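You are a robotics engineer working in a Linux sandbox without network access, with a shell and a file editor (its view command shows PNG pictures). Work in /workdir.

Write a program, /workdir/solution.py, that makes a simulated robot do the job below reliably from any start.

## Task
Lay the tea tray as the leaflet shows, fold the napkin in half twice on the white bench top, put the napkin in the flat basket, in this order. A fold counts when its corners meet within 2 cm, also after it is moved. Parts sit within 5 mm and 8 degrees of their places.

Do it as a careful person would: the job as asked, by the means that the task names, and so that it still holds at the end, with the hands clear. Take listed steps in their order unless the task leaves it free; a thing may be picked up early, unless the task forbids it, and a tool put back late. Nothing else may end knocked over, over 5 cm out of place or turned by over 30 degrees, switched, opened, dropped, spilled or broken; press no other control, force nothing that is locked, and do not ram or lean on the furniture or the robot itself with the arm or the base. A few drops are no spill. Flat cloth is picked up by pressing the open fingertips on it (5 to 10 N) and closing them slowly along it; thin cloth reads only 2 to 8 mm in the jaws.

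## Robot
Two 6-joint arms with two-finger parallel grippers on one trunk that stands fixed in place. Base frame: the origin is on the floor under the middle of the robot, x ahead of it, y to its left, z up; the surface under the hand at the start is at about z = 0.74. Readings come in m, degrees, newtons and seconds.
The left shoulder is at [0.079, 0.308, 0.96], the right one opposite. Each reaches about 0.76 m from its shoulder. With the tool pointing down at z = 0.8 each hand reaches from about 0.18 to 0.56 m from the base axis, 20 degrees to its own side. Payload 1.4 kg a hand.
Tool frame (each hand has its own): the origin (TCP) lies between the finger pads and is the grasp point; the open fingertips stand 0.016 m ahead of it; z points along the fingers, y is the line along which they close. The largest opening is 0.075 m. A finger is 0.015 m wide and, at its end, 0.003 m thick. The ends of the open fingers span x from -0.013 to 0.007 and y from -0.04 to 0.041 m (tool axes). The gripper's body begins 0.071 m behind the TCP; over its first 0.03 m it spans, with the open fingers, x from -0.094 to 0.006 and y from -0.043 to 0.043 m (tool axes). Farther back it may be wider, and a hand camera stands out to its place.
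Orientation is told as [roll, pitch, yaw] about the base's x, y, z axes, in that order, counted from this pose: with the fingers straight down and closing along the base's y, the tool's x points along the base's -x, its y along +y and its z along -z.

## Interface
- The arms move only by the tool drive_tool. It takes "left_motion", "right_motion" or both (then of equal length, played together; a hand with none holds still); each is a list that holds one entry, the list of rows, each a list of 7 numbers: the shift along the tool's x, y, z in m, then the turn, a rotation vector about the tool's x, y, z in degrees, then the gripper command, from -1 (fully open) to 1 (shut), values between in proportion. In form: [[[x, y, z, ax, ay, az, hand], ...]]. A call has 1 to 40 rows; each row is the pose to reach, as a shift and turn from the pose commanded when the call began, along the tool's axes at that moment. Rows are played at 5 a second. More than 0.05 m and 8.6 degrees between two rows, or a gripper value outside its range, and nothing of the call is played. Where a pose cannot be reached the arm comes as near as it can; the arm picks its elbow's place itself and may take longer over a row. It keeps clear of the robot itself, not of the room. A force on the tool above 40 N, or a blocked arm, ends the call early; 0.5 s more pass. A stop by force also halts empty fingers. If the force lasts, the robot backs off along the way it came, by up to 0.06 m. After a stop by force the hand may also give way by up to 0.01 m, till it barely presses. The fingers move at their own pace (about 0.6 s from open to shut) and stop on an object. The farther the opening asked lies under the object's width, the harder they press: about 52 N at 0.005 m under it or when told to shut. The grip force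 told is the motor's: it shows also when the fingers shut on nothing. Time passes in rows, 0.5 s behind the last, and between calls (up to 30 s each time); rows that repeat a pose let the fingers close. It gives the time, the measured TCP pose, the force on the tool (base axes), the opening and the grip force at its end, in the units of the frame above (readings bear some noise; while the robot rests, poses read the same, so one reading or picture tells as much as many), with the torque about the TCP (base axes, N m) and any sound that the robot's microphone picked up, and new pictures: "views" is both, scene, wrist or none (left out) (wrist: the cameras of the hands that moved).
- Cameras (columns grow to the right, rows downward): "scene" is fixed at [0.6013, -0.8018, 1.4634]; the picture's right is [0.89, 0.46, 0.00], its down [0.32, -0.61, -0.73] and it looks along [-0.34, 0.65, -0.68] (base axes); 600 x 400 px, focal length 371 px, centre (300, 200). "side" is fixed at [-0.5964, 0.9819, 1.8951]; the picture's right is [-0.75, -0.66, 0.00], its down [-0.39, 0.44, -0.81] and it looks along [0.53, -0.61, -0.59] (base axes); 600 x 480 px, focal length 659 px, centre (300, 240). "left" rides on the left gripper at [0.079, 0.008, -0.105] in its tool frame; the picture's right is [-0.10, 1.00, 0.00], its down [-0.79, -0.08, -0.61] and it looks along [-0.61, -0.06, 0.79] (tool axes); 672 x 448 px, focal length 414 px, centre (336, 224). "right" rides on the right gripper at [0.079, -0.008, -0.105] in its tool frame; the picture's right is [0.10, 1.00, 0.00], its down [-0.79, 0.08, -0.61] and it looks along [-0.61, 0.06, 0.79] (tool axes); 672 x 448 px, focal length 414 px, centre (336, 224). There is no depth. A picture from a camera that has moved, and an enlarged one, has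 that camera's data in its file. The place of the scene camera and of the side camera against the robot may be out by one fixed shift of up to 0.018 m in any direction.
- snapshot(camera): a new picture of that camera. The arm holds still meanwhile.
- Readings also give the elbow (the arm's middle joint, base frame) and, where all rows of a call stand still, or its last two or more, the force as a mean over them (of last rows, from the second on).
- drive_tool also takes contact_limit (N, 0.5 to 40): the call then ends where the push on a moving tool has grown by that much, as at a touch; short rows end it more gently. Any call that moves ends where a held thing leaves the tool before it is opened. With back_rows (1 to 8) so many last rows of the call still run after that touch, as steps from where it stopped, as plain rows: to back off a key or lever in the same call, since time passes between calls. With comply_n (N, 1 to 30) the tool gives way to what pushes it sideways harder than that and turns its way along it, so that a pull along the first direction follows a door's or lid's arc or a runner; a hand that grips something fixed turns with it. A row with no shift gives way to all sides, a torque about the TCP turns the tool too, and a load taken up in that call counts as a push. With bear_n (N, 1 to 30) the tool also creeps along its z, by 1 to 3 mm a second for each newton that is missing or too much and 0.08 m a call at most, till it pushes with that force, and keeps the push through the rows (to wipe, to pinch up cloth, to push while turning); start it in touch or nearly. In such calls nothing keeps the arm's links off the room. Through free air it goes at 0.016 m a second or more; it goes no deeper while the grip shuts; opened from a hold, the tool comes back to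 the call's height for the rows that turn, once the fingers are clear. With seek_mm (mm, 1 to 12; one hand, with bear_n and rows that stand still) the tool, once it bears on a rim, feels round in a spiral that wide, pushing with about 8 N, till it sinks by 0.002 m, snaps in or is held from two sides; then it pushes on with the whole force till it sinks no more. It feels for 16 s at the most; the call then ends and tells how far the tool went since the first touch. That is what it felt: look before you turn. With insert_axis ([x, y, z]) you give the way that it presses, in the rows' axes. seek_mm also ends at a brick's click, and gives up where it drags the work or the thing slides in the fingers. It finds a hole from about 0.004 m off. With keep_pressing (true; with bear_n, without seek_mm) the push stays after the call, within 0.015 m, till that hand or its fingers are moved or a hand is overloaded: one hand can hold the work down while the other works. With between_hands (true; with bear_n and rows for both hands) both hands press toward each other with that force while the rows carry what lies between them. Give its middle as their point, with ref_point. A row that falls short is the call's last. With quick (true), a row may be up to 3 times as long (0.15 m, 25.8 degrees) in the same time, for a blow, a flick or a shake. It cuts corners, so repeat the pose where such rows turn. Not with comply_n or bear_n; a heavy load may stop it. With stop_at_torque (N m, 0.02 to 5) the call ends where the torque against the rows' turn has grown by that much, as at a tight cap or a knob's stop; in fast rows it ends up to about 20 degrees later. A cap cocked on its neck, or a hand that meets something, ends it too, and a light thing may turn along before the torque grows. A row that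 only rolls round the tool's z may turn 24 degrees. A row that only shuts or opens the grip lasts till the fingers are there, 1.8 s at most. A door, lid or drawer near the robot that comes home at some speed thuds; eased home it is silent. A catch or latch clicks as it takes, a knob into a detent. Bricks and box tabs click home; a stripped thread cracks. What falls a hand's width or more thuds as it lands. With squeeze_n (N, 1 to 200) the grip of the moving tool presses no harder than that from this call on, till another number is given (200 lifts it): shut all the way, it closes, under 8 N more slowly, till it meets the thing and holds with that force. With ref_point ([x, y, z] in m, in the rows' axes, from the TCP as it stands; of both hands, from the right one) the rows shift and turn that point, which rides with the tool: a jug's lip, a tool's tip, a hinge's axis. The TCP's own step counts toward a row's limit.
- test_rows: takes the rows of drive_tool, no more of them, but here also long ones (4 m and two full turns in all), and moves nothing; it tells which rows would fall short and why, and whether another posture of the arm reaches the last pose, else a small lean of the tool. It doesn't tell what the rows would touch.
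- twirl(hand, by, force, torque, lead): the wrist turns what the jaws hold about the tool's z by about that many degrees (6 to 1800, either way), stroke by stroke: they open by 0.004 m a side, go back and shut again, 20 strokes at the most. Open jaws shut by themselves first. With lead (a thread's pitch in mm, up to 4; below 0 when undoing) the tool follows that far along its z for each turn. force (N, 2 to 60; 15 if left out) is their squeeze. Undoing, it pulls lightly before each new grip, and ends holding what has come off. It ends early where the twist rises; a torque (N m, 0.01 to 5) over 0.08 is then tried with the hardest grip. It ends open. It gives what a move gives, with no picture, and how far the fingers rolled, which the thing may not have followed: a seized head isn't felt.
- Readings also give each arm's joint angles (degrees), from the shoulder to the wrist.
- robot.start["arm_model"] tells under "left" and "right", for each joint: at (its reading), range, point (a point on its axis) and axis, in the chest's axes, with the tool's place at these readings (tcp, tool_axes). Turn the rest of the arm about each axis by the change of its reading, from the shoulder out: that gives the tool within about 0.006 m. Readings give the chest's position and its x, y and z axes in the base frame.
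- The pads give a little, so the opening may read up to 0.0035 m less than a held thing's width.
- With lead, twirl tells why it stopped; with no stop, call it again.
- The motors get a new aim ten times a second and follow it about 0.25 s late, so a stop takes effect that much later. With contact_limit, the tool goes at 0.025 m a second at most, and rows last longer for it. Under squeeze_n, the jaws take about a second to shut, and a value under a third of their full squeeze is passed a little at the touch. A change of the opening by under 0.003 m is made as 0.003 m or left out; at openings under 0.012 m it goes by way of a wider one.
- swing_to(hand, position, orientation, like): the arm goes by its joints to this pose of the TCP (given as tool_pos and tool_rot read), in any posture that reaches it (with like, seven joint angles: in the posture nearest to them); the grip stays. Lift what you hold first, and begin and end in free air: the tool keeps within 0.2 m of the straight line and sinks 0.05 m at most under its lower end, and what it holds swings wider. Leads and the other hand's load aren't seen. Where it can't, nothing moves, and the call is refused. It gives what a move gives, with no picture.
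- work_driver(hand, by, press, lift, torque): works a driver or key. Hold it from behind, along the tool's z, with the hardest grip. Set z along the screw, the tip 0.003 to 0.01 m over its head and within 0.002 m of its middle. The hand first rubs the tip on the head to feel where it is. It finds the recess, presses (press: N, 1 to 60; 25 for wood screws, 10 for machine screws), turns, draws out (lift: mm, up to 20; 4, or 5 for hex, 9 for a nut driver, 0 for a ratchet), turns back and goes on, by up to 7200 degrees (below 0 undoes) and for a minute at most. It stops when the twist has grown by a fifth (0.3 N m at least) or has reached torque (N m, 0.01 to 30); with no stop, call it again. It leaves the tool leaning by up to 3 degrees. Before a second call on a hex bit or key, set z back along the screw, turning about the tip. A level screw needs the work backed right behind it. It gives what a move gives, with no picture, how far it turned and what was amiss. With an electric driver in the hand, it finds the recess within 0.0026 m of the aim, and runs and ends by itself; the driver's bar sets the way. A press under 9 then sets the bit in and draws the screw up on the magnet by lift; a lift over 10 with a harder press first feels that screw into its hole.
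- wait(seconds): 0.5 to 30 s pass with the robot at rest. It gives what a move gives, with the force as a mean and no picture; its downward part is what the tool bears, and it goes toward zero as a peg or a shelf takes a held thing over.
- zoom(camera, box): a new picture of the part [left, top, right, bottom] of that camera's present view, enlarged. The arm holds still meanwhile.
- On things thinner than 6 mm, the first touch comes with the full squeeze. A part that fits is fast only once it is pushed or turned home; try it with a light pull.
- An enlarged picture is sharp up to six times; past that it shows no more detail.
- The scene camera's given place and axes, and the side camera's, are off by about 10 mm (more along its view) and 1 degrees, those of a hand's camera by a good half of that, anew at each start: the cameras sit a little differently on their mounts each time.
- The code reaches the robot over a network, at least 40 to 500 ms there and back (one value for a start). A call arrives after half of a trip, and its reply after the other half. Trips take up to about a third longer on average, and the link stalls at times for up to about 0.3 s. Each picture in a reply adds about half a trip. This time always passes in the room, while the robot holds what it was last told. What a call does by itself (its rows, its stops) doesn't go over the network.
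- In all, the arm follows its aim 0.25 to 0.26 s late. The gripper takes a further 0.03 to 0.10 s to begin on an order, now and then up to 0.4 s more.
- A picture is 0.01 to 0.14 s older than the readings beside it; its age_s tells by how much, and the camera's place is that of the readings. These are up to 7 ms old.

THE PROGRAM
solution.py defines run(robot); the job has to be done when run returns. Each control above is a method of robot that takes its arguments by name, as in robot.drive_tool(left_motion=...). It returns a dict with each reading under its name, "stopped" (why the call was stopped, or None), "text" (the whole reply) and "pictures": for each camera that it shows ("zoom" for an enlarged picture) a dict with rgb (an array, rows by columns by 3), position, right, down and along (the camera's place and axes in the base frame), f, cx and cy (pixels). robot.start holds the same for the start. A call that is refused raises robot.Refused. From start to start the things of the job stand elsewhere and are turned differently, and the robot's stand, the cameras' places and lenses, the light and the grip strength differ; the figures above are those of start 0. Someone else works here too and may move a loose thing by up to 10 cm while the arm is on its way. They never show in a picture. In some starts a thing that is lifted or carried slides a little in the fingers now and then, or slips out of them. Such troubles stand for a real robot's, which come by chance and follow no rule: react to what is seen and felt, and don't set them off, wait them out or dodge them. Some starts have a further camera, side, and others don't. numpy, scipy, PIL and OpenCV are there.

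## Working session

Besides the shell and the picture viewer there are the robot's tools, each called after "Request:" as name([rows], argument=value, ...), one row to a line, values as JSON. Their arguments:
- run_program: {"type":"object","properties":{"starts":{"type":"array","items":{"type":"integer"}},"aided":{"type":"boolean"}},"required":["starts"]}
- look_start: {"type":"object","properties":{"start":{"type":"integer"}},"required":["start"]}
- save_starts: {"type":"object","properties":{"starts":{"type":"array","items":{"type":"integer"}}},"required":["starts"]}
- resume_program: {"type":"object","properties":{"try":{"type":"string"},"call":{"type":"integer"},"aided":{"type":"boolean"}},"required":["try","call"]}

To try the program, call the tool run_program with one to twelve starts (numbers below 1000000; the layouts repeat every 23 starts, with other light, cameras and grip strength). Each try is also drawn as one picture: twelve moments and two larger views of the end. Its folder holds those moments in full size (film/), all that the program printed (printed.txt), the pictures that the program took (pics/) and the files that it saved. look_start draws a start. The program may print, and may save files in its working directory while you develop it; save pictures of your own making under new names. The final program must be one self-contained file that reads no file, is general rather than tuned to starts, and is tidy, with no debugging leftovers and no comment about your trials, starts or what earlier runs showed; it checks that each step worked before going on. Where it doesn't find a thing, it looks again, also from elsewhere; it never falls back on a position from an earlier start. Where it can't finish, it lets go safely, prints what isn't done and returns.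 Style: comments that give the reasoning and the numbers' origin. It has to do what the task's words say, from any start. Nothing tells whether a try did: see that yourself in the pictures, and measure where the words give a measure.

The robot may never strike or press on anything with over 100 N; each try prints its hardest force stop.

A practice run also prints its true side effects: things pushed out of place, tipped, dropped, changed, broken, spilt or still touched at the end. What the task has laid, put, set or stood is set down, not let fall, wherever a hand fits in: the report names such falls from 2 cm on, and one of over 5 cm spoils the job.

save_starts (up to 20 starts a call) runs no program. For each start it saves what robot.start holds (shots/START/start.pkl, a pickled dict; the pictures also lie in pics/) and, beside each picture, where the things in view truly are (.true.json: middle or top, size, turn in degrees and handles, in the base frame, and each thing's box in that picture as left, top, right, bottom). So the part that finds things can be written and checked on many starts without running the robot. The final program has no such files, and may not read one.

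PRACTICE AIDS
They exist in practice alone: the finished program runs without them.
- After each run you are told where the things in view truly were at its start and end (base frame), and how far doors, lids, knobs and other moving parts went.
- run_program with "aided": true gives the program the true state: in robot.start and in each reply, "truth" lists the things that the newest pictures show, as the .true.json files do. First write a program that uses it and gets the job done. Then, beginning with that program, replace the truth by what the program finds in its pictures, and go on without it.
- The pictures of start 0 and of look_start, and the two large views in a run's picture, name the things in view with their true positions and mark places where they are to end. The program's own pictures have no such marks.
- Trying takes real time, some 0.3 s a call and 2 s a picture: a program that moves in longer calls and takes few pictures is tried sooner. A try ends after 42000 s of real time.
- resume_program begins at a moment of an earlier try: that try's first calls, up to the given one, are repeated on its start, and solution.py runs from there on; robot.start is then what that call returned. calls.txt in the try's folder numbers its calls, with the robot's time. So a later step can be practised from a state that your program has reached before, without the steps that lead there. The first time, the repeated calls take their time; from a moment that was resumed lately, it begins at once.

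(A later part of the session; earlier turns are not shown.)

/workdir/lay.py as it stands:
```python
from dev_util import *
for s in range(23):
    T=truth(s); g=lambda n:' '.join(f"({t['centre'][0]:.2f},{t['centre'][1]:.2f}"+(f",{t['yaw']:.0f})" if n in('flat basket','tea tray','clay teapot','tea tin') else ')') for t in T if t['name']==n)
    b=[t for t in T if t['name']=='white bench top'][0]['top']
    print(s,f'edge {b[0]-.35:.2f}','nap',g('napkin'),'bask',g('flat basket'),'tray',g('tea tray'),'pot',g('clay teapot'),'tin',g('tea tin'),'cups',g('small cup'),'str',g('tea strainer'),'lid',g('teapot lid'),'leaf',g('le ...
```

```bash
cd /workdir && cat src/60_survey.py src/70_tray.py
```

```text
# ---------------------------------------------------------------- the survey

WORK_AREA = (0.19, -0.80), (0.86, 0.74)
# Looks over the left half of the bench, mirrored for the right: spot (x, y), yaw, tilt, distance.
# The first four cover it; the others see it from elsewhere.
OVERVIEW = [(0.32, 0.33, 0, 0, 0.38), (0.52, 0.50, 10, 12, 0.40), (0.54, 0.16, -10, 12, 0.40), (0.66, 0.34, 0, 22, 0.42),
            (0.36, 0.14, -40, 5, 0.38), (0.36, 0.54, 40, 5, 0.38), (0.58, 0.26, -45, 18, 0.40),
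            (0.58, 0.46, 45, 18, 0.40), (0.62, 0.02, -20, 25, 0.40), (0.66, 0.62, 25, 25, 0.42)]
# Looks at a landmark (yaw, tilt, distance) that turn the wrist's three joints enough to tell their errors apart.
ROUND_LOOKS = [(0, 0, 0.34), (70, 0, 0.33), (-70, 0, 0.33), (40, 12, 0.35), (-40, 12, 0.35), (100, 10, 0.33),
               (-100, 10, 0.33)]
SIDE_LOOKS = [(45, 15, 0.42), (80, 20, 0.45), (110, 20, 0.45)]


def overview(room, arm, looks):
    views = (room.peer(arm, np.array([x, arm.sign * y, BENCH]), arm.sign * yaw, tilt, distance)
             for x, y, yaw, tilt, distance in looks)
    return [view for view in views if view]


def looks_everywhere(room, looks):
    views = []
    for arm in room.body.arms:
        room.park(room.body.other(arm))
        views += overview(room, arm, looks)
    return views


def looks_at(room, spot, swings, tilt, distance):
    """Pictures of a spot by the nearer hand, from these directions off its straight way there, each when asked for."""
    arm = min(room.body.arms, key=lambda arm: arm.bearing(spot)[1])
    room.park(room.body.other(arm))
    ahead = np.degrees(arm.bearing(spot)[0])
    yield from filter(None, (room.peer(arm, spot, ahead + swing, tilt, distance) for swing in swings))


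def sightings_of(landmark, views):
    """What these views tell of a landmark that is known only roughly, if they show enough of it."""
    found = []
    for view in views:
        score, seen = landmark.search(view, np.degrees(landmark.yaw) + np.arange(-15, 16, 5))
        try:
            if score > 0.45:
                found.append(seen.sight(view)._replace(landmark=landmark))
        except Trouble:
            pass
    return found


def calibrate(room, arm, kind):
    """Find the landmark on an arm's side of the bench and calibrate the arm by it; gives it and the views taken."""
    room.park(room.body.other(arm))
    views = []
    for looks in (OVERVIEW[:4], OVERVIEW[4:]):
        views += overview(room, arm, looks)
        score, landmark = max((kind.search(view) for view in views), key=lambda match: match[0])
        if score > 0.62:
            break
    if score < 0.5:
        raise Trouble(f'the {kind.__name__.lower()} is not to be seen')
    close = [view for view in (room.peer(arm, landmark.place, *look) for look in ROUND_LOOKS) if view]
    # The tray ties the second arm into the first one's frame.
    across_bench = [view for view in (room.peer(arm, room.tray.place, *look) for look in SIDE_LOOKS if room.tray) if view]
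    views += close + across_bench
    find_mount(arm, views)
    for view in views:
        view.recalibrate()
    sightings = sightings_of(landmark, close) + sightings_of(room.tray, across_bench)
    while len(sightings) >= 3:
        misfits = fit_arm(arm, sightings, [landmark])
        if misfits.max() < 3:
            for view in views:
                view.recalibrate()
            return landmark, views
        del sightings[misfits.argmax()]
    raise Trouble(f'the {arm.side} arm could not be calibrated')


def find_parts(room, views):
    """Find the seven parts, looking again from elsewhere if one is not seen twice over."""
    for looks in (OVERVIEW[4:], OVERVIEW[:4], ()):
        # The teapot comes first, as bits of it look like its lid.
        parts = []
        for kind, count in ((TEAPOT, 1), (TIN, 1), (CUP, 3), (LID, 1), (STRAINER, 1)):
            parts += agreed_parts(kind, views, *WORK_AREA, BENCH, parts)[:count]
        if len(parts) == 7 and min(part.score for part in parts) > 0.55:
            break
        views = views + looks_everywhere(room, looks)
    if len(parts) < 7:
        raise Trouble('not all parts of the tea set are to be seen')
    room.parts, room.unknown = parts, 0.0
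    tin = parts[1]
    for view in views:
        seek_label(room, tin, view)


def seek_label(room, tin, view):
    """Unless the tin's turn is known, learn what this view tells of it."""
    if view and not room.label_known and view.inside(view.pixels(tin.middle)):
        seen = tin.fitted(view, standing(TIN), room.others(tin))
        if seen.score > 0.7:
            room.note_label(seen, view, room.others(tin))
            tin.axes = seen.axes


def survey(room):
    """Calibrate both arms and find everything on the bench."""
    room.tray, left_views = calibrate(room, room.body.left, Tray)
    room.basket, right_views = calibrate(room, room.body.right, Basket)
    room.leaflet = Leaflet.search(left_views + right_views)
    find_parts(room, left_views + right_views)


# ---------------------------------------------------------------- laying the tray

# Where a part belongs: on a ring of the tray, or at `offset` from the foot of its `host`, the teapot.
# `turned` parts must also face the way the tray does. It waits `hover` above that and is let go at `drop`.
Seat = namedtuple('Seat', 'ring turned host offset hover drop', defaults=(0, False, None, 0, 0.028, 0.0))
Hold = namedtuple('Hold', 'cost axes')
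Hop = namedtuple('Hop', 'cost arm pick_axes spot put_axes')

YAWS = rad(np.arange(0, 360, 15))
TILTS = (0, 8, 16, 24, 32, 40, 46, 52, 58, 64)
# Seen at a slant, an error in height shows as one in place; so a part is seated by a steep hand.
STEEP_TILTS = TILTS[:4]
HOVER = 0.065
CARRY_STEP = 0.028
# How far a part may sit off in the fingers (ahead, sideways, up): the jaws centre it, but it can swing between them.
IN_HAND = np.array([0.004, 0.001, 0.004, 0.02, 0.06, 0.05])


def seat_pose(room, part, seat):
    """The part as it is to stand in the end."""
    place = seat.host.place + seat.offset if seat.host else room.tray.ring(seat.ring)
    return Part(part.kind, place, room.tray.axes if seat.turned else about_z(part.yaw))


def grip_place(part, axes):
    return part.at(part.kind.grip.height * UP) - part.kind.grip.ahead * axes[:, 2]


def open_for(part, margin=0.012):
    return min(FULL_GAP, part.kind.grip.width + 2 * margin)


def holds(room, arm, part, pose, tilts, gap, near=(), rise=0.0):
    """The ways in which an arm can hold a part at a pose and `rise` above it, by tilt and yaw in the part's frame."""
    kept = room.parts
    room.parts = room.others(part) + [pose]
    clearance = room.gauge(arm, [pose, *near], alone=True)
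    room.parts = kept
    found = {}
    for tilt, (index, yaw) in product(tilts, enumerate(YAWS)):
        axes = hand_axes(pose.yaw + yaw, rad(tilt))
        place = grip_place(pose, axes)
        there = arm.solve(place, axes)
        before = None if there is None else arm.solve(place - HOVER * axes[:, 2], axes, there)
        if before is None or rise and arm.solve(place + rise * UP, axes, there) is None:
            continue
        space = min(clearance(q, gap) for q in (there, (there + before) / 2, before))
        if space > 0.003:
            slack = min(np.minimum(q - arm.low, arm.high - q).min() for q in (there, before))
            found[tilt, index] = Hold(tilt / 30 + 150 * max(0, 0.016 - space) + 8 * max(0, 0.25 - slack)
                                      + 2 * max(0, EASY_ELBOW - there[2]) + 0.15 * abs(there[5]), axes)
    return found


def best_hop(room, arm, part, picks, spot, tilts, turned, near=()):
    """The best way to take the part to a spot with one of these holds, or None."""
    puts = holds(room, arm, part, spot, sorted({tilt for tilt, _ in picks} & set(tilts)), open_for(part, 0.005), near, 0.05)
    hops = [Hop(pick.cost + put.cost + 0.1 * abs(turn_of(put.axes @ pick.axes.T)[2]), arm, pick.axes, spot, put.axes)
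            for (tilt, yaw), pick in picks.items() for (put_tilt, put_yaw), put in puts.items()
            if tilt == put_tilt and (yaw == put_yaw or not turned)]
    return min(hops, key=lambda hop: hop.cost, default=None)


def free_spots(room, part, arm):
    """Places on the bench where a part can wait for the left hand, the handiest first."""
    spots = np.insert(grid_over([0.29, -0.16], [0.54, 0.6], 0.03).reshape(-1, 2), 2, BENCH, axis=1)
    space = np.min([np.linalg.norm((spots - other.place)[:, :2], axis=1) - other.kind.shape.radius
                    for other in room.others(part)]
                   + [(abs(thing.local(spots)[:, :2]) - half).max(axis=1)
                      for thing, half in ((room.tray, TRAY_HALF), (room.basket, BASKET_HALF))], axis=0) - part.kind.shape.radius
    carry = np.linalg.norm(spots - part.place, axis=1)
    reach = np.array([[one.bearing(spot)[1] for one in (room.body.left, arm)] for spot in spots])
    cost = carry + 6 * np.maximum(reach - [0.42, 0.52], 0).sum(axis=1) + 10 * np.maximum(0.08 - space, 0)
    return [spots[i] for i in np.argsort(cost) if space[i] > 0.03 and carry[i] > 0.05]


def plan_hop(room, part, seat):
    """The next move of a part: to its seat if one hold serves for that, else to a spot on the way."""
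    picks = {arm: holds(room, arm, part, part, TILTS, open_for(part), hosts(room, seat)) for arm in room.body.arms}
    goal = seat_pose(room, part, seat)
    hops = [best_hop(room, arm, part, picks[arm], goal, STEEP_TILTS, seat.turned, hosts(room, seat)) for arm in picks]
    hops = [hop for hop in hops if hop]
    if hops and min(hop.cost for hop in hops) < 4.5:
        return min(hops, key=lambda hop: hop.cost), True
    for arm in sorted(picks, key=lambda arm: min((hold.cost for hold in picks[arm].values()), default=np.inf)):
        for place in free_spots(room, part, arm)[:24:4] if picks[arm] else ():
            hop = best_hop(room, arm, part, picks[arm], Part(part.kind, place, about_z(part.yaw)), TILTS, False)
            if hop:
                return hop, False
    if hops:
        return hops[0], True
    raise Trouble(f'no hand can get hold of the {part.kind.name}')


def hosts(room, seat):
    """The parts that something in this seat rests on."""
    return [part for part in room.parts if seat.host and part.kind in (TEAPOT, STRAINER)
            and apart(part.place, seat.host.place) < 0.01]


def glide(room, arm, place, axes, step=0.015, **options):
    """Move the hand in a straight line."""
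    track = straight(arm, arm.goal, place, axes)
    if track is None:
        raise Trouble(f'the {arm.side} arm does not reach that far')
    room.follow(arm, track, step, **options)


def set_jaws(room, arm, gap, **options):
    room.body.play({arm: [arm.goal] * 2}, {arm: gap}, **options)


def as_seen(room, part):
    """What shows of a part, and the parts that may hide it: on the teapot just its top, which nothing hides."""
    if part.place[2] < TRAY_FLOOR + 0.015:
        return part, room.others(part)
    return Part(FLANGE if part.kind is STRAINER else part.kind, part.place, part.axes), []


def look_at(room, view, part, shift, height):
    """Correct a standing part's place by a fresh picture; False if it is not about there."""
    shown, others = as_seen(room, part)
    seen = shown.fitted(view, standing(part.kind, shift, height), others, reach=shift)
    if seen.score < 0.7:
        found = search_parts(part.kind, view, part.place - 0.045, part.place + 0.045, part.place[2], others)
        seen = max(found + [seen], key=lambda one: one.score)
    trace('look', part.kind.name, round(seen.score, 2), ((seen.place - part.place) * 1e3).round(1))
    if seen.score < 0.5:
        return False
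    if part.kind is TIN:
        seen.axes = part.axes
        room.label_known &= apart(seen.place, part.place) < 0.012
        room.note_label(seen, view, others)
    part.become(seen)
    return True


def find_again(room, part):
    """Look for a part: where it should be, then round that place, then all over the bench and the tray."""
    room.unknown = 0.08
    try:
        near = looks_at(room, part.middle, (0, 45, -45), 5, 0.3)
        views = list(islice(near, 1))
        if views and look_at(room, views[0], part, 0.012, 0.004):
            return
        room.label_known &= part.kind is not TIN
        levels = (*WORK_AREA, BENCH), (room.tray.place - 0.16, room.tray.place + 0.16, TRAY_FLOOR)
        for looks in (None, OVERVIEW[:4], OVERVIEW[4:]):
            views += looks_everywhere(room, looks) if looks else near
            found = [one for level in levels for one in agreed_parts(part.kind, views, *level, room.others(part))]
            if found and max(one.score for one in found) > 0.55:
                part.become(max(found, key=lambda one: one.score))
                return
    finally:
        room.unknown = 0.0
    raise Trouble(f'the {part.kind.name} is not to be seen')


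def find_label(room, tin):
    """Look at the tin from its sides till an edge of the label is seen."""
    if not room.label_known:
        for view in looks_at(room, tin.middle, (60, -60, 0, 100, -100), 20, 0.24):
            seek_label(room, tin, view)
            if room.label_known:
                break


def pick_up(room, part, hop):
    """Take a part and lift it a little; False if it turns out to stand elsewhere."""
    arm, axes, gap, planned = hop.arm, hop.pick_axes, open_for(part), part.place
    room.park(room.body.other(arm))
    hover = arm.solve(grip_place(part, axes) - HOVER * axes[:, 2], axes)
    if hover is None or not room.go(arm, hover, gap, [part]):
        raise Trouble(f'no clear way to the {part.kind.name}')
    if not look_at(room, room.body.look(arm), part, 0.012, 0.004):
        raise Trouble(f'the {part.kind.name} is not where it was')
    if apart(part.place, planned) > 0.025:
        return False
    glide(room, arm, grip_place(part, axes) - 0.035 * axes[:, 2], axes)
    room.body.settle([arm], 0.0015, 2)
    planned = part.place
    if not look_at(room, room.body.look(arm), part, 0.006, 0.003) or apart(part.place, planned) > 0.01:
        raise Trouble(f'the {part.kind.name} is not where it was')
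    glide(room, arm, grip_place(part, axes), axes, 0.006)
    room.body.settle([arm], 0.001, 3)
    set_jaws(room, arm, 0.0, squeeze_n=part.kind.grip.squeeze)
    place, axes = arm.pose()
    trace('grip', part.kind.name, arm.gap, ((place - grip_place(part, axes)) * 1e3).round(1))
    # The jaws have drawn the part to their middle.
    part.place = part.place + axes[:, 1] * (axes[:, 1] @ (place - grip_place(part, axes)))
    arm.load, arm.held = part, ((part.place - place) @ axes, axes.T @ part.axes)
    arm.way_back = hop._replace(spot=copy(part), put_axes=hop.pick_axes)
    check_grip(arm)
    room.follow(arm, lifted(arm, arm.goal, place[2] + Seat().hover), 0.012)
    return True


def check_grip(arm):
    """The pads give by up to 3.5 mm, so the opening reads that much under the width."""
    if not -0.007 < arm.gap - arm.load.kind.grip.width < 0.003:
        raise Trouble(f'the {arm.load.kind.name} is not in the fingers')


def carried(arm, q=None):
    place, axes = arm.pose(q)
    return Part(arm.load.kind, place + axes @ arm.held[0], axes @ arm.held[1])


def look_at_load(room, arm):
    """Measure how the part sits in the fingers, as it may have slid; gives the picture."""
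    check_grip(arm)
    view, expected = room.body.look(arm), carried(arm)
    leeway = IN_HAND * [1, 1, 1, 1, 1, 1 if expected.kind is TEAPOT else 0.02]
    frame = about_z(heading(arm.pose()[1][:, 1]) - np.pi / 2)
    seen = expected.fitted(view, leeway, reach=0.004, frame=frame)
    if seen.score < 0.8:
        seen = max(seen, expected.fitted(view, 3 * leeway, reach=0.012, frame=frame), key=lambda one: one.score)
    trace('load', round(seen.score, 2), ((seen.place - expected.place) * 1e3).round(1),
          np.degrees(turn_of(seen.axes @ expected.axes.T)).round(1))
    if seen.score > 0.45:
        if seen.kind is TIN:
            room.note_label(seen, view)
        place, axes = arm.pose(view.q)
        arm.held = (seen.place - place) @ axes, axes.T @ seen.axes
    arm.load.become(carried(arm))
    return view


def hand_for(arm, place, axes, yaw=None):
    """The tool pose, near these axes, that has the held part upright at a place (and facing `yaw`)."""
    lean = np.cross(axes @ arm.held[1][:, 2], UP)
    axes = turn(lean) @ axes
    if yaw is not None:
        axes = about_z(wrapped(yaw - heading(axes @ arm.held[1][:, 0]))) @ axes
    return place - axes @ arm.held[0], axes


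def seat_in(room, view, part, seat):
    """Where this picture shows the seat, which takes the arm's remaining error out; None if it does not tell."""
    if seat.host:
        covers = [Part(FLANGE, other.place) for other in hosts(room, seat) if other.kind is STRAINER and other is not part]
        seen = seat.host.fitted(view, standing(TEAPOT, 0.005, 0.0015), [part, *covers], reach=0.005)
        trace('host', round(seen.score, 2), ((seen.place - seat.host.place) * 1e3).round(1))
        return seen.place + seat.offset if seen.score > 0.3 else None
    try:
        seen = room.tray.sight(view.without(room.parts), np.array([0.005, 0.005, 0.0015, 0.005, 0.005, 0.008])).seen
    except Trouble as trouble:
        trace('ring', trouble)
        return None
    place = view.place + view.axes @ seen.axes.T @ (room.tray.local(room.tray.ring(seat.ring)) - seen.place)
    trace('ring', ((place - room.tray.ring(seat.ring)) * 1e3).round(1))
    return place


def put_down(room, part, hop, seat):
    """Carry the held part low over the bench to a spot, or to its seat, and set it down there."""
    arm, place, axes = hop.arm, hop.spot.place, hop.put_axes
    yaw = hop.spot.yaw if seat and seat.turned else None
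    hover, drop = (seat.hover, seat.drop) if seat else (Seat().hover, 0.0)
    look_at_load(room, arm)
    goal = arm.solve(*hand_for(arm, place + hover * UP, axes, yaw))
    track = None if goal is None else room.route(arm, goal, arm.gap)
    if not track:
        raise Trouble(f'no clear way for the {part.kind.name}')
    room.follow(arm, track, CARRY_STEP)
    # Over a seat the hand looks, comes nearer, and looks again.
    for height in (hover - 0.007 if seat.host else 0.010,) * 2 if seat else (0.010,):
        view = look_at_load(room, arm)
        seen = seat and seat_in(room, view, part, seat)
        place = place if seen is None else seen
        glide(room, arm, *hand_for(arm, place + height * UP, axes, yaw))
        room.body.settle([arm], 0.0008, 3)
    trace('before', ((carried(arm).place - place) * 1e3).round(1))
    # The joints' friction leads the hand astray on the way down, so it is set right once more just short of the end.
    glide(room, arm, *hand_for(arm, place + (drop + 0.004) * UP, axes, yaw), 0.005)
    room.body.settle([arm], 0.0008, 2)
    glide(room, arm, *hand_for(arm, place + drop * UP, axes, yaw), 0.004)
    trace('down', ((carried(arm).place - place) * 1e3).round(1), arm.force)
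    release(room, arm, hop.spot.place[2])


def release(room, arm, level):
    """Open the fingers a little and draw them off the part, which then stands on that level."""
    part, (place, axes) = arm.load, arm.pose(arm.goal)
    part.become(Part(part.kind, at_height(carried(arm).place, level), about_z(carried(arm).yaw)))
    set_jaws(room, arm, open_for(part, 0.005))
    arm.load = None
    glide(room, arm, place - HOVER * axes[:, 2], axes)


def sits_right(room, part, seat, views, strict):
    """Check a part in its seat by the first of these pictures that shows both."""
    for view in views:
        goal = seat_in(room, view, part, seat)
        if goal is not None:
            break
    else:
        raise Trouble(f'the place of the {part.kind.name} is not to be seen')
    shown, others = as_seen(room, part)
    lean = 0.04 if seat.host else 1e-3
    seen = Part(shown.kind, goal, part.axes).fitted(
        view, np.array([0.005, 0.005, 0.001, lean, lean, 0.1 if part.kind is TEAPOT else 1e-3]), others, reach=0.005)
    if seen.score < 0.4:
        trace('CHECK', part.kind.name, round(seen.score, 2))
        raise Trouble(f'the {part.kind.name} is not in its place')
    part.become(Part(part.kind, seat_pose(room, part, seat).place + seen.place - goal, about_z(seen.yaw)))
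    if part.kind is TIN:
        room.label_known = False
        seek_label(room, part, view)
        find_label(room, part)
    off, lean = apart(seen.place, goal), np.degrees(np.arccos(min(1.0, seen.axes[2, 2])))
    askew = abs(np.degrees(wrapped(part.yaw - room.tray.yaw))) * seat.turned
    trace('CHECK', part.kind.name, round(seen.score, 2), ((seen.place - goal) * 1e3).round(1), round(lean, 1), round(askew, 1))
    # The task allows 5 mm and 8 degrees. The teapot's neck centres what lies level in it.
    return max(off / 0.005, lean / 8, askew / 8) < (0.65 if strict and not seat.host else 0.9)


def put_back(room, arm):
    """Return a held part to where it was taken from or, failing that, set it down where it is."""
    try:
        put_down(room, arm.load, arm.way_back, None)
    except Trouble:
        if arm.load:
            foot, (place, axes) = carried(arm).place, arm.pose()
            level = TRAY_FLOOR if (abs(room.tray.local(foot)[:2]) < TRAY_HALF).all() else BENCH
            with suppress(Trouble):
                if arm.gap > 0.5 * arm.load.kind.grip.width:
                    glide(room, arm, place - (foot[2] - level) * UP, axes, 0.005, contact_limit=18)
            release(room, arm, level)


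def back_off(room):
    """After trouble: set down what is still held, and draw both hands up."""
    for arm in room.body.arms:
        room.body.renew_aim(arm)
        if arm.load:
            put_back(room, arm)
        room.follow(arm, lifted(arm, arm.goal, BENCH + 0.13), 0.02)


def bring(room, part, seat):
    """Move a part to its seat, hop by hop, till a picture shows it sitting right."""
    seatings, troubles, lost, views = 0, 0, False, []
    for _ in range(14):
        try:
            if lost:
                back_off(room)
                find_again(room, part)
            lost = False
            if np.linalg.norm(part.place - seat_pose(room, part, seat).place) < 0.012:
                seatings += 1
                if sits_right(room, part, seat, chain(views, looks_at(room, part.middle, (0, 50, -50), 0, 0.24)), seatings < 3):
                    return
            if part.kind is TIN:
                find_label(room, part)
            hop, final = plan_hop(room, part, seat)
            trace('HOP', part.kind.name, hop.arm.side, final, round(hop.cost, 1), hop.spot.place.round(3),
                  [(int(np.degrees(heading(a[:, 1]))) - 90, int(np.degrees(np.arccos(-a[2, 2])) + .5)) for a in (hop.pick_axes, hop.put_axes)])
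            views = []
            if pick_up(room, part, hop):
                put_down(room, part, hop, seat if final else None)
                views = [room.body.look(hop.arm)] if final else []
        except Trouble as trouble:
            print(f'Trying again: {trouble}.')
            troubles, lost, views = troubles + 1, True, []
            if troubles > 5:
                break
    raise Trouble(f'the {part.kind.name} could not be put in its place')


def lay_tray(room):
    """The leaflet's steps: teapot, strainer, lid, tin, and the three cups."""
    teapot, tin, *cups, lid, strainer = room.parts
    bring(room, teapot, Seat(0, turned=True))
    # The flange (35 mm up) rests on the neck (66 mm); the fingertips reach 8 mm below it.
    bring(room, strainer, Seat(host=teapot, offset=0.031 * UP, hover=0.046, drop=0.009))
    # The lid's rim (6.5 mm up) rests on the flange's top (37 mm).
    bring(room, lid, Seat(host=teapot, offset=strainer.place - teapot.place + 0.0305 * UP, hover=0.02))
    bring(room, tin, Seat(1, turned=True))
    # From the left to the right, so that no cup has to be carried over another.
    cups.sort(key=lambda cup: -cup.place[1])
    for cup, ring in zip(cups, sorted((2, 3, 4), key=lambda ring: -room.tray.ring(ring)[1])):
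        bring(room, cup, Seat(ring))
```

```bash
cd /workdir && cat src/45_parts.py | head -80; sed -n 1,75p src/35_calibrate.py; cat dev_util.py fake.py dry.py seq.py | head -150; python3 lay.py
```

```text
def millimetres(values):
    return np.array(values, float) / 1000


# How a part is held: the height on its axis that comes between the pads, how far ahead
# of the TCP that lies, the part's width there, and the squeeze in newtons.
Grip = namedtuple('Grip', 'height ahead width squeeze')
# Tint: the windows of red over green and of green over blue, as shares of the brightest
# channel, in which the part's colours lie once the bench is made white.
Kind = namedtuple('Kind', 'name shape tints grip')
CLAY = [((0.26, 0.75), (0.04, 0.19))]

# Profiles (radius, height) in mm, measured on the parts' outlines in enlarged pictures.
TEAPOT = Kind('teapot', Shape(
    [Lathe(millimetres([(30.8, 0), (32.9, 6.5), (42.6, 19), (44.8, 25.2), (44.3, 42.6), (39, 50.7), (28.9, 59.3),
                        (29.3, 66)])),
     rod((0.041, 0, 0.0366), (0.085, 0, 0.053), 0.0065, 0.0113),       # handle
     rod((0, 0.042, 0.0276), (0, 0.059, 0.040), 0.0088, 0.0067),       # spout
     rod((0, 0.059, 0.040), (0, 0.0706, 0.0622), 0.0067, 0.0048)],
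    [(0.0265, 0.0657, False)]), CLAY, Grip(0.063, 0.0125, 0.058, 35))
STRAINER = Kind('strainer', Shape(
    [Lathe(millimetres([(21, 1.5), (23.2, 4), (23.2, 35), (29, 35), (29, 37)]))], [(0.0203, 0.0367, False)]),
    [((-0.09, 0.012), (-0.15, -0.024))], Grip(0.036, 0.008, 0.058, 15))
# All that shows of the strainer once it hangs in the teapot.
FLANGE = STRAINER._replace(shape=Shape([Lathe(millimetres([(29, 35), (29, 37)]))], STRAINER.shape.circles))
LID = Kind('lid', Shape(
    [Lathe(millimetres([(19, 0), (19, 6.5), (29, 6.8), (29, 8.7), (18, 13), (5.5, 15), (7.5, 24), (4.8, 27)]))]),
    CLAY, Grip(0.024, 0.009, 0.015, 20))
TIN = Kind('tin', Shape(
    [Lathe(millimetres([(21.8, 0), (21.8, 53), (22.5, 53), (22.5, 67.2), (20.7, 69)]))], [(0.0226, 0.0532, True)]),
    [((0.28, 0.6), (0.16, 0.32)), ((-0.35, -0.05), (-0.6, -0.16))], Grip(0.056, 0.004, 0.045, 15))
LABEL_HEADING, LABEL_HALF = rad(-90), rad(53)  # on the tin's wall, from 18 to 41 mm up
CUP = Kind('cup', Shape(
    [Lathe(millimetres([(19.5, 0), (21.5, 7.9), (26.6, 18.6), (28.4, 54.5), (26.5, 56.5)]))], [(0.026, 0.0563, False)]),
    [((-0.3, -0.055), (0.02, 0.22))], Grip(0.047, 0.0, 0.055, 15))


def tint_of(view, kind):
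    """Per pixel, 1 for this kind of part's colour and 0 for any other."""
    if kind.name not in view.tints:
        colour = cv2.GaussianBlur(view.colour, (0, 0), 0.8)
        shares = -np.diff(colour, axis=2) / colour.max(axis=2, keepdims=True)
        view.tints[kind.name] = np.max([
            np.prod([ramp(np.minimum(shares[..., i] - low, high - shares[..., i]), -0.012, 0.012)
                     for i, (low, high) in enumerate(windows)], axis=0) for windows in kind.tints], axis=0)
    return view.tints[kind.name]


class Part:
    """A part at a pose: `place` is the middle of its foot."""

    def __init__(self, kind, place, axes=np.eye(3)):
        self.kind, self.place, self.axes = kind, np.array(place, float), axes
        self.score = 0.0

    @property
    def yaw(self):
        return heading(self.axes[:, 0])

    @property
    def middle(self):
        return self.at(self.kind.shape.height / 2 * UP)

    def at(self, points):
        return self.place + points @ self.axes.T

    def become(self, other):
        self.place, self.axes, self.score = other.place, other.axes, other.score

    def overlaps(self, other):
        return apart(self.middle, other.middle) < 0.85 * (self.kind.shape.radius + other.kind.shape.radius)

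    def changed(self, change, frame):
        """The part shifted along the axes of `frame`, and turned about them round its middle."""
        axes = turn(frame @ change[3:]) @ self.axes
        return Part(self.kind, self.middle + frame @ change[:3] - axes[:, 2] * self.kind.shape.height / 2, axes)

    def mask(self, view):
        mask = np.zeros(view.rgb.shape[:2], np.uint8)
        if (self.middle - view.place) @ view.axes[:, 2] > 0.04:
# ---------------------------------------------------------------- calibration

# The edge of a finger as its own camera sees it (tool frame, y from the finger's inner face):
# up the far side, across the tip, down the near side.
FINGER_EDGE = np.array([[-0.0478, 0.0020, -0.0332], [-0.0179, 0.0001, 0.0012], [-0.0054, 0.0002, 0.0155],
                        [0.0049, 0.0001, 0.0154], [0.0057, 0.0027, 0.0161], [0.0069, 0.0069, -0.0132],
                        [0.0083, 0.0212, -0.0509]])
FINGER_SHADOW = np.vstack([FINGER_EDGE, [[0.009, 0.026, -0.066], [-0.02, 0.026, -0.075], [-0.06, 0.002, -0.06]]])

# The tray's rings in its own frame (x, y, radius of the 6 mm wide band's middle), from the
# leaflet's view from above: teapot, tin, three cups.
RINGS = np.array([[-0.045, 0.035, 0.0376], [0.075, 0.050, 0.0271],
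                  [-0.075, -0.058, 0.0246], [0.0, -0.058, 0.0246], [0.075, -0.058, 0.0246]])
RING_LEVEL = BENCH + 0.012
TRAY_FLOOR, TRAY_RIM = BENCH + 0.008, BENCH + 0.016
TRAY_HALF = np.array([0.12, 0.10])
BASKET_HALF, BASKET_FLOOR, BASKET_RIM = 0.0955, BENCH + 0.004, BENCH + 0.028
SEARCH_STEP = 0.004

Sighting = namedtuple('Sighting', 'view landmark seen weights')


def finger_pixels(view, mount, mount_axes, shape=FINGER_EDGE):
    both = np.array([shape * [1, side, 1] + [0, side * view.gap / 2, 0] for side in (1, -1)])
    local = (both - mount) @ mount_axes
    return view.centre + view.f * local[..., :2] / local[..., 2:]


def find_mount(arm, views):
    """Set the camera's true place on the gripper from the dark fingers' outline in its pictures.

    The views must have the same opening. Each pixel's brightest value among them is used,
    so that the fingers stand out wherever some picture has a light ground behind them.
    """
    bright = np.max([view.rgb.astype(np.float32).mean(axis=2) for view in views], axis=0)
    counts = [8, 4, 3, 2, 6, 12]
    piece = np.repeat(np.arange(6), counts)
    share = np.concatenate([0.05 + 0.9 * (np.arange(n) + 0.5) / n for n in counts])[:, None]
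    mount, mount_axes = np.array(MOUNTS[arm.side][0]), turn(MOUNTS[arm.side][1])

    def outline(change):
        corners = finger_pixels(views[0], mount + change[:3], turn(change[3:]) @ mount_axes)
        way = corners[:, piece + 1] - corners[:, piece]
        normals = unit(way)[..., ::-1] * [[[1, -1]], [[-1, 1]]]
        return (corners[:, piece] + way * share).reshape(-1, 2), normals.reshape(-1, 2)

    def contrast(change):
        pixels, normals = outline(change)
        outer, inner = sample(bright, np.array([pixels + 6 * normals, pixels - 6 * normals])) + 8
        return np.clip(np.log(outer / inner), -0.3, 0.7).mean()

    sideways = np.arange(-0.016, 0.017, 0.002)
    change = max((np.r_[mount_axes @ [x, y, z], 0, 0, 0] for x in sideways for y in sideways
                  for z in np.arange(-0.016, 0.017, 0.004)), key=contrast)
    for reach in (9, 6, 4, 3):
        pixels, normals = outline(change)
        steps, places = across(pixels, normals, reach)
        values = sample(bright, places)
        at, rise = peak_of((values[:, 3:] - values[:, :-3]) / values.max(axis=1, keepdims=True))
        edges = pixels + normals * (steps[0] + 0.5 * at + 0.75)[:, None]
        good = (rise > 0.12) & (values[:, :3].mean(axis=1) < 0.7 * values[:, -3:].mean(axis=1)) & (pixels[:, 1] < 360)

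        def misfit(x):
            p, n = outline(x)
            return np.r_[((edges - p) * n).sum(axis=1)[good] / 0.4, x[:3] / 0.005, x[3:] / 0.007]
        fit = least_squares(misfit, change, loss='soft_l1', x_scale=0.001)
        change = fit.x
    if (abs(fit.fun[:-6]) < 2).sum() < 40:
        raise Trouble(f'the {arm.side} fingers are not clear in their camera')
    arm.mount, arm.mount_axes = mount + change[:3], turn(change[3:]) @ mount_axes


class Landmark:
    """A rigid thing lying on the bench, by which a camera can tell where it is."""
    level = BENCH
import pickle, json, numpy as np, cv2
from PIL import Image
def load(s): return pickle.load(open(f'/workdir/shots/{s}/start.pkl','rb'))
def truth(s):
    import glob
    out=[]
    for f in glob.glob(f'/workdir/shots/{s}/pics/*.true.json'):
        for t in json.load(open(f))['things']:
            key=(t['name'],tuple(t.get('centre',t.get('top'))))
            if key not in [k for k,_ in out]: out.append((key,t))
    return [t for _,t in out]
def sheet(ims,cols,path,labels=None):
    h=max(i.shape[0] for i in ims); w=max(i.shape[1] for i in ims)
    rows=(len(ims)+cols-1)//cols
    S=np.zeros((rows*h,cols*w,3),np.uint8)
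    for k,i in enumerate(ims):
        i=np.ascontiguousarray(i).copy()
        if i.ndim==2: i=np.dstack([i]*3)
        if labels: cv2.putText(i,str(labels[k]),(4,16),0,0.55,(255,255,0),2)
        S[k//cols*h:k//cols*h+i.shape[0],k%cols*w:k%cols*w+i.shape[1]]=i
    Image.fromarray(S).save(path)
def loadlog(run):
    L=pickle.load(open(f'/workdir/runs/{run}/log.pkl','rb'))
    last=L['start']
    for e in L['log']:
        if 'clock' in e['r']: last=e['r']
        e['last']=last
    return L
def pic(e):
    c,p=next(iter(e['r']['pictures'].items()))
    return dict(p,rgb=cv2.imdecode(p['png'],1))
"""kinematic stand-in for the robot, to test planning offline"""
from dev_util import *
from lib import *
import time
class FakeBody(Body):
    def __init__(s,start):
        s.left,s.right=s.arms=Arm(start,'left'),Arm(start,'right'); s.n=0
    def play(s,tracks,gaps=None,**o):
        for a,t in tracks.items():
            s.n+=len(t); a.q=a.goal=np.array(t[-1]); 
            if gaps and a in gaps: a.jaws=a.gap=np.ravel(gaps[a])[-1]
        return True
    def look(s,arm): return arm.pose()
    def renew_aim(s,arm): pass
    def settle(s,*a,**k): pass
if __name__=='__main__':
  for n in (0,6,11,17):
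    B=FakeBody(load(n)); room=Room(B); T={t['name']:t for t in truth(n)}; t0=time.time()
    def sh(vs): print(' '.join('-' if v is None else '(%.2f %.2f %.2f|%d %d)'%(*v[0],np.degrees(heading(v[1][:,1]))-90,np.degrees(np.arccos(-v[1][2,2]))) for v in vs),B.n,round(time.time()-t0,1))
    for arm,nm in ((B.left,'tea tray'),(B.right,'flat basket')):
        room.park(B.other(arm))
        if n==0: sh(overview(room,arm,OVERVIEW))
        sh([room.peer(arm,np.array(T[nm]['centre']),*l) for l in ROUND_LOOKS])
    sh([room.peer(arm,np.array(T['tea tray']['centre']),*l) for l in SIDE_LOOKS])
# dry run with a crude cloth stand-in: dry.py 100,101 [v]
exec(open('t44.py').read().split("S={}")[0]); S={}
def trace(*a):
    if a[0]=='FIRST': S['s']=G['Strip'](a[1],a[2]); S['f']=1
    if a[0]=='fin': S['h']=1
    if a[0]=='SECOND': S['shift']=a[1]/1e3
    if a[0]=='rel': S['n']=1
    if a[0]=='down': S['p']=S['s'].at(.092-S['shift'],.075,0)
    if verbose or a[0] in('FIRST','SECOND','CARRY','GAVE UP') or 'Traceback' in str(a[0]): print(*[np.round(x,2) if isinstance(x,(float,np.ndarray)) else x for x in a],end=' | ')
G['Body']=FB; G['shot']=lambda *a:None; G['picture']=lambda *a:None; G['save_room']=lambda r,room: print(' rows',room.body.n,'apart',round(room.body.worst,3),'%.0fs'%(time.time()-t0))
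nap0=G['nap']
def fake_nap(robot,label=''):
    C=nap0(robot,'').copy()
    if 'f' in S: s=S['s']; C=np.array([s.at(.152*k,.075,0) for k in (1,-1,-1,1)])
    if 'h' in S: H=G['ROOM'][0].body.left; C[[0,3]]=H.tips()+H.pose()[1]@[-.025,0,-.01]; C[1:3]=S['s'].at(.092-S['shift'],.07,0)
    if 'p' in S: C[:]=S['p']
    return C
G['nap']=fake_nap
for n in (sys.argv[1].split(',')):
    class R: start=dict(load(int(n)%23),truth=truth(int(n)%23)); Refused=Exception; wait=lambda **k:dict(R.start,pictures={})
    G['trace']=trace; S.clear(); G['os'].getcwd=lambda:'start'+n; print(n,end=' '); t0=time.time(); G['run'](R); sys.stdout.flush()
import sys
from dev_util import *
# seq.py cols scale tag run:start,...  all pictures of a tag ; optional slice a:b
cols=int(sys.argv[1]); sc=float(sys.argv[2]); ims=[];lab=[]
for spec in sys.argv[3:]:
    run,starts,tag,*sl=spec.split('/')
    for s in starts.split(','):
        L=loadlog(f'{run}_start{s}'); es=[e for e in L['log'] if e['r'].get('pictures') and e['tag']==tag]
        if sl: es=[es[int(i)] for i in sl[0].split(',') if -len(es)<=int(i)<len(es)]
        for e in es:
            im=pic(e)['rgb']
            if e['args'].get('camera') in('left','right'): im=im[::-1,::-1]
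            ims.append(cv2.resize(im,(int(672*sc),int(448*sc)),interpolation=cv2.INTER_AREA)); lab.append(f"{s} {e['n']} {e['args'].get('camera','')[:1]}")
sheet(ims,cols,'v/a.png',lab)
0 edge 0.18 nap (0.38,-0.15) bask (0.28,-0.45,-91) tray (0.31,0.22,-93) pot (0.52,0.07,4) tin (0.43,0.40,87) cups (0.58,0.26) (0.44,-0.38) (0.61,-0.47) str (0.56,-0.35) lid (0.44,-0.49) leaf (0.74,-0.14)
1 edge 0.23 nap (0.43,-0.05) bask (0.34,-0.38,-94) tray (0.34,0.30,-93) pot (0.59,0.21,25) tin (0.51,0.38,99) cups (0.63,0.38) (0.63,-0.23) (0.55,-0.38) str (0.59,-0.47) lid (0.52,-0.26) leaf 
2 edge 0.23 nap (0.45,0.05) bask (0.35,-0.28,-99) tray (0.37,0.39,-87) pot (0.58,0.32,0) tin (0.76,0.35,-31) cups (0.65,0.53) (0.68,-0.34) (0.64,-0.24) str (0.55,-0.17) lid (0.55,-0.35) leaf 
3 edge 0.18 nap (0.38,-0.05) bask (0.35,-0.37,13) tray (0.31,0.28,-87) pot (0.52,0.17,-8) tin (0.48,0.43,-46) cups (0.51,0.33) (0.60,-0.55) (0.59,-0.18) str (0.60,-0.00) lid (0.54,-0.46) leaf 
4 edge 0.18 nap (0.33,-0.09) bask (0.29,-0.39,-91) tray (0.31,0.24,-96) pot (0.56,0.14,1) tin (0.50,0.36,23) cups (0.71,0.19) (0.55,-0.42) (0.61,-0.18) str (0.61,-0.34) lid (0.45,-0.33) leaf 
5 edge 0.23 nap (0.43,-0.05) bask (0.35,-0.35,-102) tray (0.36,0.26,-90) pot (0.58,0.17,-7) tin (0.54,0.40,117) cups (0.67,0.32) (0.63,-0.22) (0.56,-0.44) str (0.52,-0.24) lid (0.67,-0.52) leaf 
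6 edge 0.18 nap (0.36,0.10) bask (0.35,-0.20,-102) tray (0.32,0.47,88) pot (0.54,0.41,-46) tin (0.48,0.54,74) cups (0.60,0.26) (0.62,-0.14) (0.46,-0.38) str (0.55,-0.41) lid (0.59,0.01) leaf (0.76,0.16)
7 edge 0.18 nap (0.35,-0.15) bask (0.29,-0.42,-90) tray (0.28,0.22,-83) pot (0.58,0.09,3) tin (0.55,0.27,26) cups (0.46,0.21) (0.45,-0.65) (0.61,-0.32) str (0.56,-0.52) lid (0.54,-0.43) leaf 
8 edge 0.18 nap (0.38,-0.00) bask (0.30,-0.32,-93) tray (0.32,0.42,-77) pot (0.54,0.25,10) tin (0.62,0.45,-54) cups (0.30,0.23) (0.51,-0.21) (0.51,-0.43) str (0.60,-0.33) lid (0.50,-0.30) leaf 
9 edge 0.18 nap (0.38,-0.15) bask (0.31,-0.43,-92) tray (0.35,0.13,-180) pot (0.57,0.18,82) tin (0.48,0.33,-168) cups (0.58,0.00) (0.54,-0.55) (0.57,-0.63) str (0.59,-0.14) lid (0.60,-0.31) leaf 
10 edge 0.18 nap (0.38,-0.00) bask (0.29,-0.31,-86) tray (0.30,0.35,-91) pot (0.53,0.23,-14) tin (0.71,0.34,104) cups (0.48,0.46) (0.55,-0.20) (0.66,-0.27) str (0.46,-0.19) lid (0.57,-0.46) leaf 
11 edge 0.18 nap (0.38,-0.00) bask (0.28,-0.29,-91) tray (0.37,0.49,86) pot (0.55,0.25,-9) tin (0.59,0.38,-148) cups (0.62,0.48) (0.70,-0.27) (0.55,-0.36) str (0.55,-0.45) lid (0.46,-0.28) leaf 
12 edge 0.18 nap (0.37,-0.11) bask (0.29,-0.39,-85) tray (0.36,0.24,-81) pot (0.57,0.17,180) tin (0.60,0.43,-125) cups (0.55,0.33) (0.58,-0.35) (0.66,-0.44) str (0.52,-0.47) lid (0.56,-0.26) leaf 
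13 edge 0.18 nap (0.37,-0.01) bask (0.29,-0.30,-89) tray (0.28,0.33,-90) pot (0.50,0.22,4) tin (0.53,0.44,-97) cups (0.55,0.37) (0.69,-0.43) (0.52,-0.35) str (0.57,-0.15) lid (0.46,-0.49) leaf 
14 edge 0.18 nap (0.36,-0.05) bask (0.33,-0.33,-83) tray (0.33,0.25,-98) pot (0.53,0.19,-96) tin (0.61,0.33,-168) cups (0.39,0.49) (0.51,-0.36) (0.46,-0.53) str (0.67,-0.36) lid (0.58,-0.12) leaf 
15 edge 0.23 nap (0.48,0.04) bask (0.35,-0.22,-84) tray (0.35,0.37,-93) pot (0.55,0.28,-7) tin (0.65,0.47,126) cups (0.35,0.56) (0.55,-0.23) (0.61,-0.38) str (0.50,-0.41) lid (0.67,-0.18) leaf 
16 edge 0.18 nap (0.38,-0.05) bask (0.29,-0.36,-91) tray (0.30,0.24,-93) pot (0.50,0.23,-14) tin (0.49,0.48,78) cups (0.47,0.40) (0.51,-0.26) (0.58,-0.18) str (0.47,-0.39) lid (0.58,-0.35) leaf (0.77,-0.05)
17 edge 0.23 nap (0.39,-0.15) bask (0.36,-0.46,-91) tray (0.34,0.16,-89) pot (0.54,0.09,-6) tin (0.57,0.23,167) cups (0.62,0.36) (0.56,-0.38) (0.58,-0.54) str (0.63,-0.14) lid (0.71,-0.37) leaf 
18 edge 0.23 nap (0.42,-0.16) bask (0.38,-0.43,-98) tray (0.35,0.15,-85) pot (0.59,0.19,-22) tin (0.36,0.34,1) cups (0.66,0.34) (0.58,-0.38) (0.68,-0.41) str (0.57,-0.48) lid (0.72,-0.57) leaf 
19 edge 0.23 nap (0.45,-0.06) bask (0.34,-0.34,-84) tray (0.36,0.28,-90) pot (0.56,0.19,3) tin (0.76,0.27,-118) cups (0.49,0.48) (0.54,-0.30) (0.53,-0.40) str (0.71,-0.32) lid (0.74,-0.41) leaf 
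20 edge 0.18 nap (0.46,-0.14) bask (0.32,-0.44,-91) tray (0.32,0.15,-95) pot (0.53,0.16,176) tin (0.44,0.32,-13) cups (0.61,0.33) (0.58,-0.32) (0.48,-0.53) str (0.48,-0.41) lid (0.58,-0.59) leaf 
21 edge 0.23 nap (0.41,-0.05) bask (0.37,-0.32,-92) tray (0.37,0.24,-90) pot (0.57,0.18,1) tin (0.38,0.45,-75) cups (0.55,0.37) (0.63,-0.20) (0.59,-0.47) str (0.58,-0.32) lid (0.37,-0.52) leaf (0.75,0.06)
22 edge 0.18 nap (0.41,-0.11) bask (0.29,-0.40,-84) tray (0.31,0.20,-90) pot (0.56,0.14,9) tin (0.47,0.29,65) cups (0.67,0.26) (0.66,-0.37) (0.53,-0.43) str (0.58,-0.28) lid (0.64,-0.53) leaf 
```

```bash
cd /workdir && ls runs | grep 037; cat runs/037_start100/trace.txt | cut -c1-260; cat runs/037_start103/trace.txt | cut -c1-260; python3 seq.py 4 0.5 037/100,101,103,104/enter 037/100,101,103,104/midB 037/100,101,103,104/lowB 037/100,101,103,104/packetA
```

```text
037_start100
037_start101
037_start103
037_start104
037_start106
037_start108
037_start109
037_start111
037_start2
037_start20
037_start6
037_start8
2 FIRST [0.435,-0.025,0.74] 0.4188790204786391 0
10 press l [-1.3,-0.2,1.] 8.1 0.0551 r [0.,1.6,1.] 8.5 0.0549
12 shut l [-1.5,-0.1,1.2] 8.9 0.002 r [-3.,1.4,0.8] 9.2 0.0
15 up [0.002, 0.0]
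21 F1 [290,257,1] [148,39,1] [74,141,17] [96,155,20] 16.0 16.0
21 moved plan
21 SECOND 0 [0.294,0.24,0.74] A [20,12,-90] [55,0,0] [45,0,-85] B [45,0,-130] [25,0,-100] [45,0,-90] sp 21
22 Traceback (most recent call last):
  File "solution.py", line 2222, in run
    try: body(robot,room,n)
         ~~~~^^^^^^^^^^^^^^
  File "solution.py", line 2350, in run
    fold2(robot,room,f,*st); carry(robot,room,f)
    ~~~~~^^^^^^^^^^^^^^^^^^
  File "solution.py", line 2288, in fold2
    a,lv=tube_grip(room,*[g.shifted(deeper*f.v-(.002+.0035*(lean<20))*UP*k)._replace(lean=rad(lean)) for k,g in enumerate((st[0][0],st[1][0]))],.04)
         ~~~~~~~~~^^^^^^^^^^^^^^^^^^^^^^^^^^^^^^^^^^^^^^^^^^^^^^^^^^^^^^^^^^^^^^^^^^^^^^^^^^^^^^^^^^^^^^^^^^^^^^^^^^^^^^^^^^^^^^^^^^^^^^^^^^^^^^^^^^
  File "solution.py", line 2231, in tube_grip
    B=room.body; lv=touch(room,out.shifted(-.001*UP),gap); out,op=out.shifted(lv*UP),op.shifted(lv*UP)
                    ~~~~~^^^^^^^^^^^^^^^^^^^^^^^^^^^^^^^^
  File "solution.py", line 2207, in touch
    up=g.shifted(.04*UP); hover(room,up,gap); near=g.shifted(.008*UP); move(room,[[up],[near]],.012); room.body.settle([g.arm],.001,3)
                          ~~~~~^^^^^^^^^^^^^
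  File "solution.py", line 2204, in hover
    if not room.go(g.arm,g.posture(),gap): raise Trouble('no way to hover')
           ~~~~~~~^^^^^^^^^^^^^^^^^^^^^^^
  File "solution.py", line 1179, in go
    track = self.route(arm, goal, max(gap, arm.jaws), near)
  File "solution.py", line 1149, in route
    ends = [(arm.pose(q)[0], clearance(q, gap) - 0.002) for q in (arm.goal, goal)]
                             ~~~~~~~~~^^^^^^^^
  File "solution.py", line 1126, in clearance
    centres, radii = arm_balls(arm, q, gap)
                     ~~~~~~~~~^^^^^^^^^^^^^
  File "solution.py", line 1078, in arm_balls
    place, axes, joints = arm.true_chain(q)
                          ~~~~~~~~~~~~~~^^^
  File "solution.py", line 166, in true_chain
    place, axes, points, _ = self.chain(q + self.offset + self.give(q + self.offset))
                                        ~~^~~~~~~~~~~~~
TypeError: unsupported operand type(s) for +: 'NoneType' and 'float'

2 FIRST [0.435,-0.04,0.74] 0.5585053606381855 0
11 press l [0.2,0.1,1.] 10.3 0.055 r [-0.9,-0.3,1.] 10.4 0.055
13 shut l [-3.2,1.4,0.7] 11.9 0.002 r [-0.6,-0.1,0.7] 9.6 0.002
15 up [0.002, 0.002]
21 F1 [304,149,2] [301,147,1] [0,149,1] [3,147,2] 15.6 16.0
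21 SECOND 0 [0.293,0.052,0.74] A [20,12,-90] [55,0,0] [45,0,-85] B [45,0,-130] [25,0,-100] [55,0,-90] sp 15
26 touch right 0.7 9.3
33 fin [300,150,2] [297,148,1] [-4,137,10] [3,129,17] 74.9 2.0
41 grip [300,150,2] [297,148,1] [6,149,20] [13,140,27] 2.3 2.0
42 hang [42,98,27] [32,107,31] [11,155,318] [15,141,319] 2.3 2.0
42 rel [-36.,-0.,-13.] [-21.,-2.,-12.]
43 square 23 [42,122,34] [40,125,40] [9,154,325] [13,141,326] 2.3 2.0
45 touch [79,121,1] [73,126,1] [100,153,267] [105,140,268] 2.3 2.0
46 apex [73,126,1] [66,126,2] [204,154,168] [207,140,169] 2.3 2.0
48 aim [10.,-22.]
49 mid [82,128,1] [75,128,2] [117,130,106] [122,116,109] 2.3 2.0
51 down [-13,1,-17] [-7,2,-16] [12,5,16] [8,-8,18] max 42 2.3 2.0
54 aimB [23.,3.,-16.]
55 low [-4,-3,-10] [3,-2,-10] [3,10,9] [-1,-5,11] max 23 2.3 19.9
59 PACKET [-4,-6,-8] [3,-5,-8] [4,9,5] [-2,2,11] max 21 74.9 19.9
61 CARRY [0.,0.] [79.,200.,0.]
62 GAVE UP the right arm was stopped on its way ['run2222', 'run2350', 'carry2327', 'tube_grip2231', 'touch2207', 'hover2204', 'go1181', 'follow1175']
```

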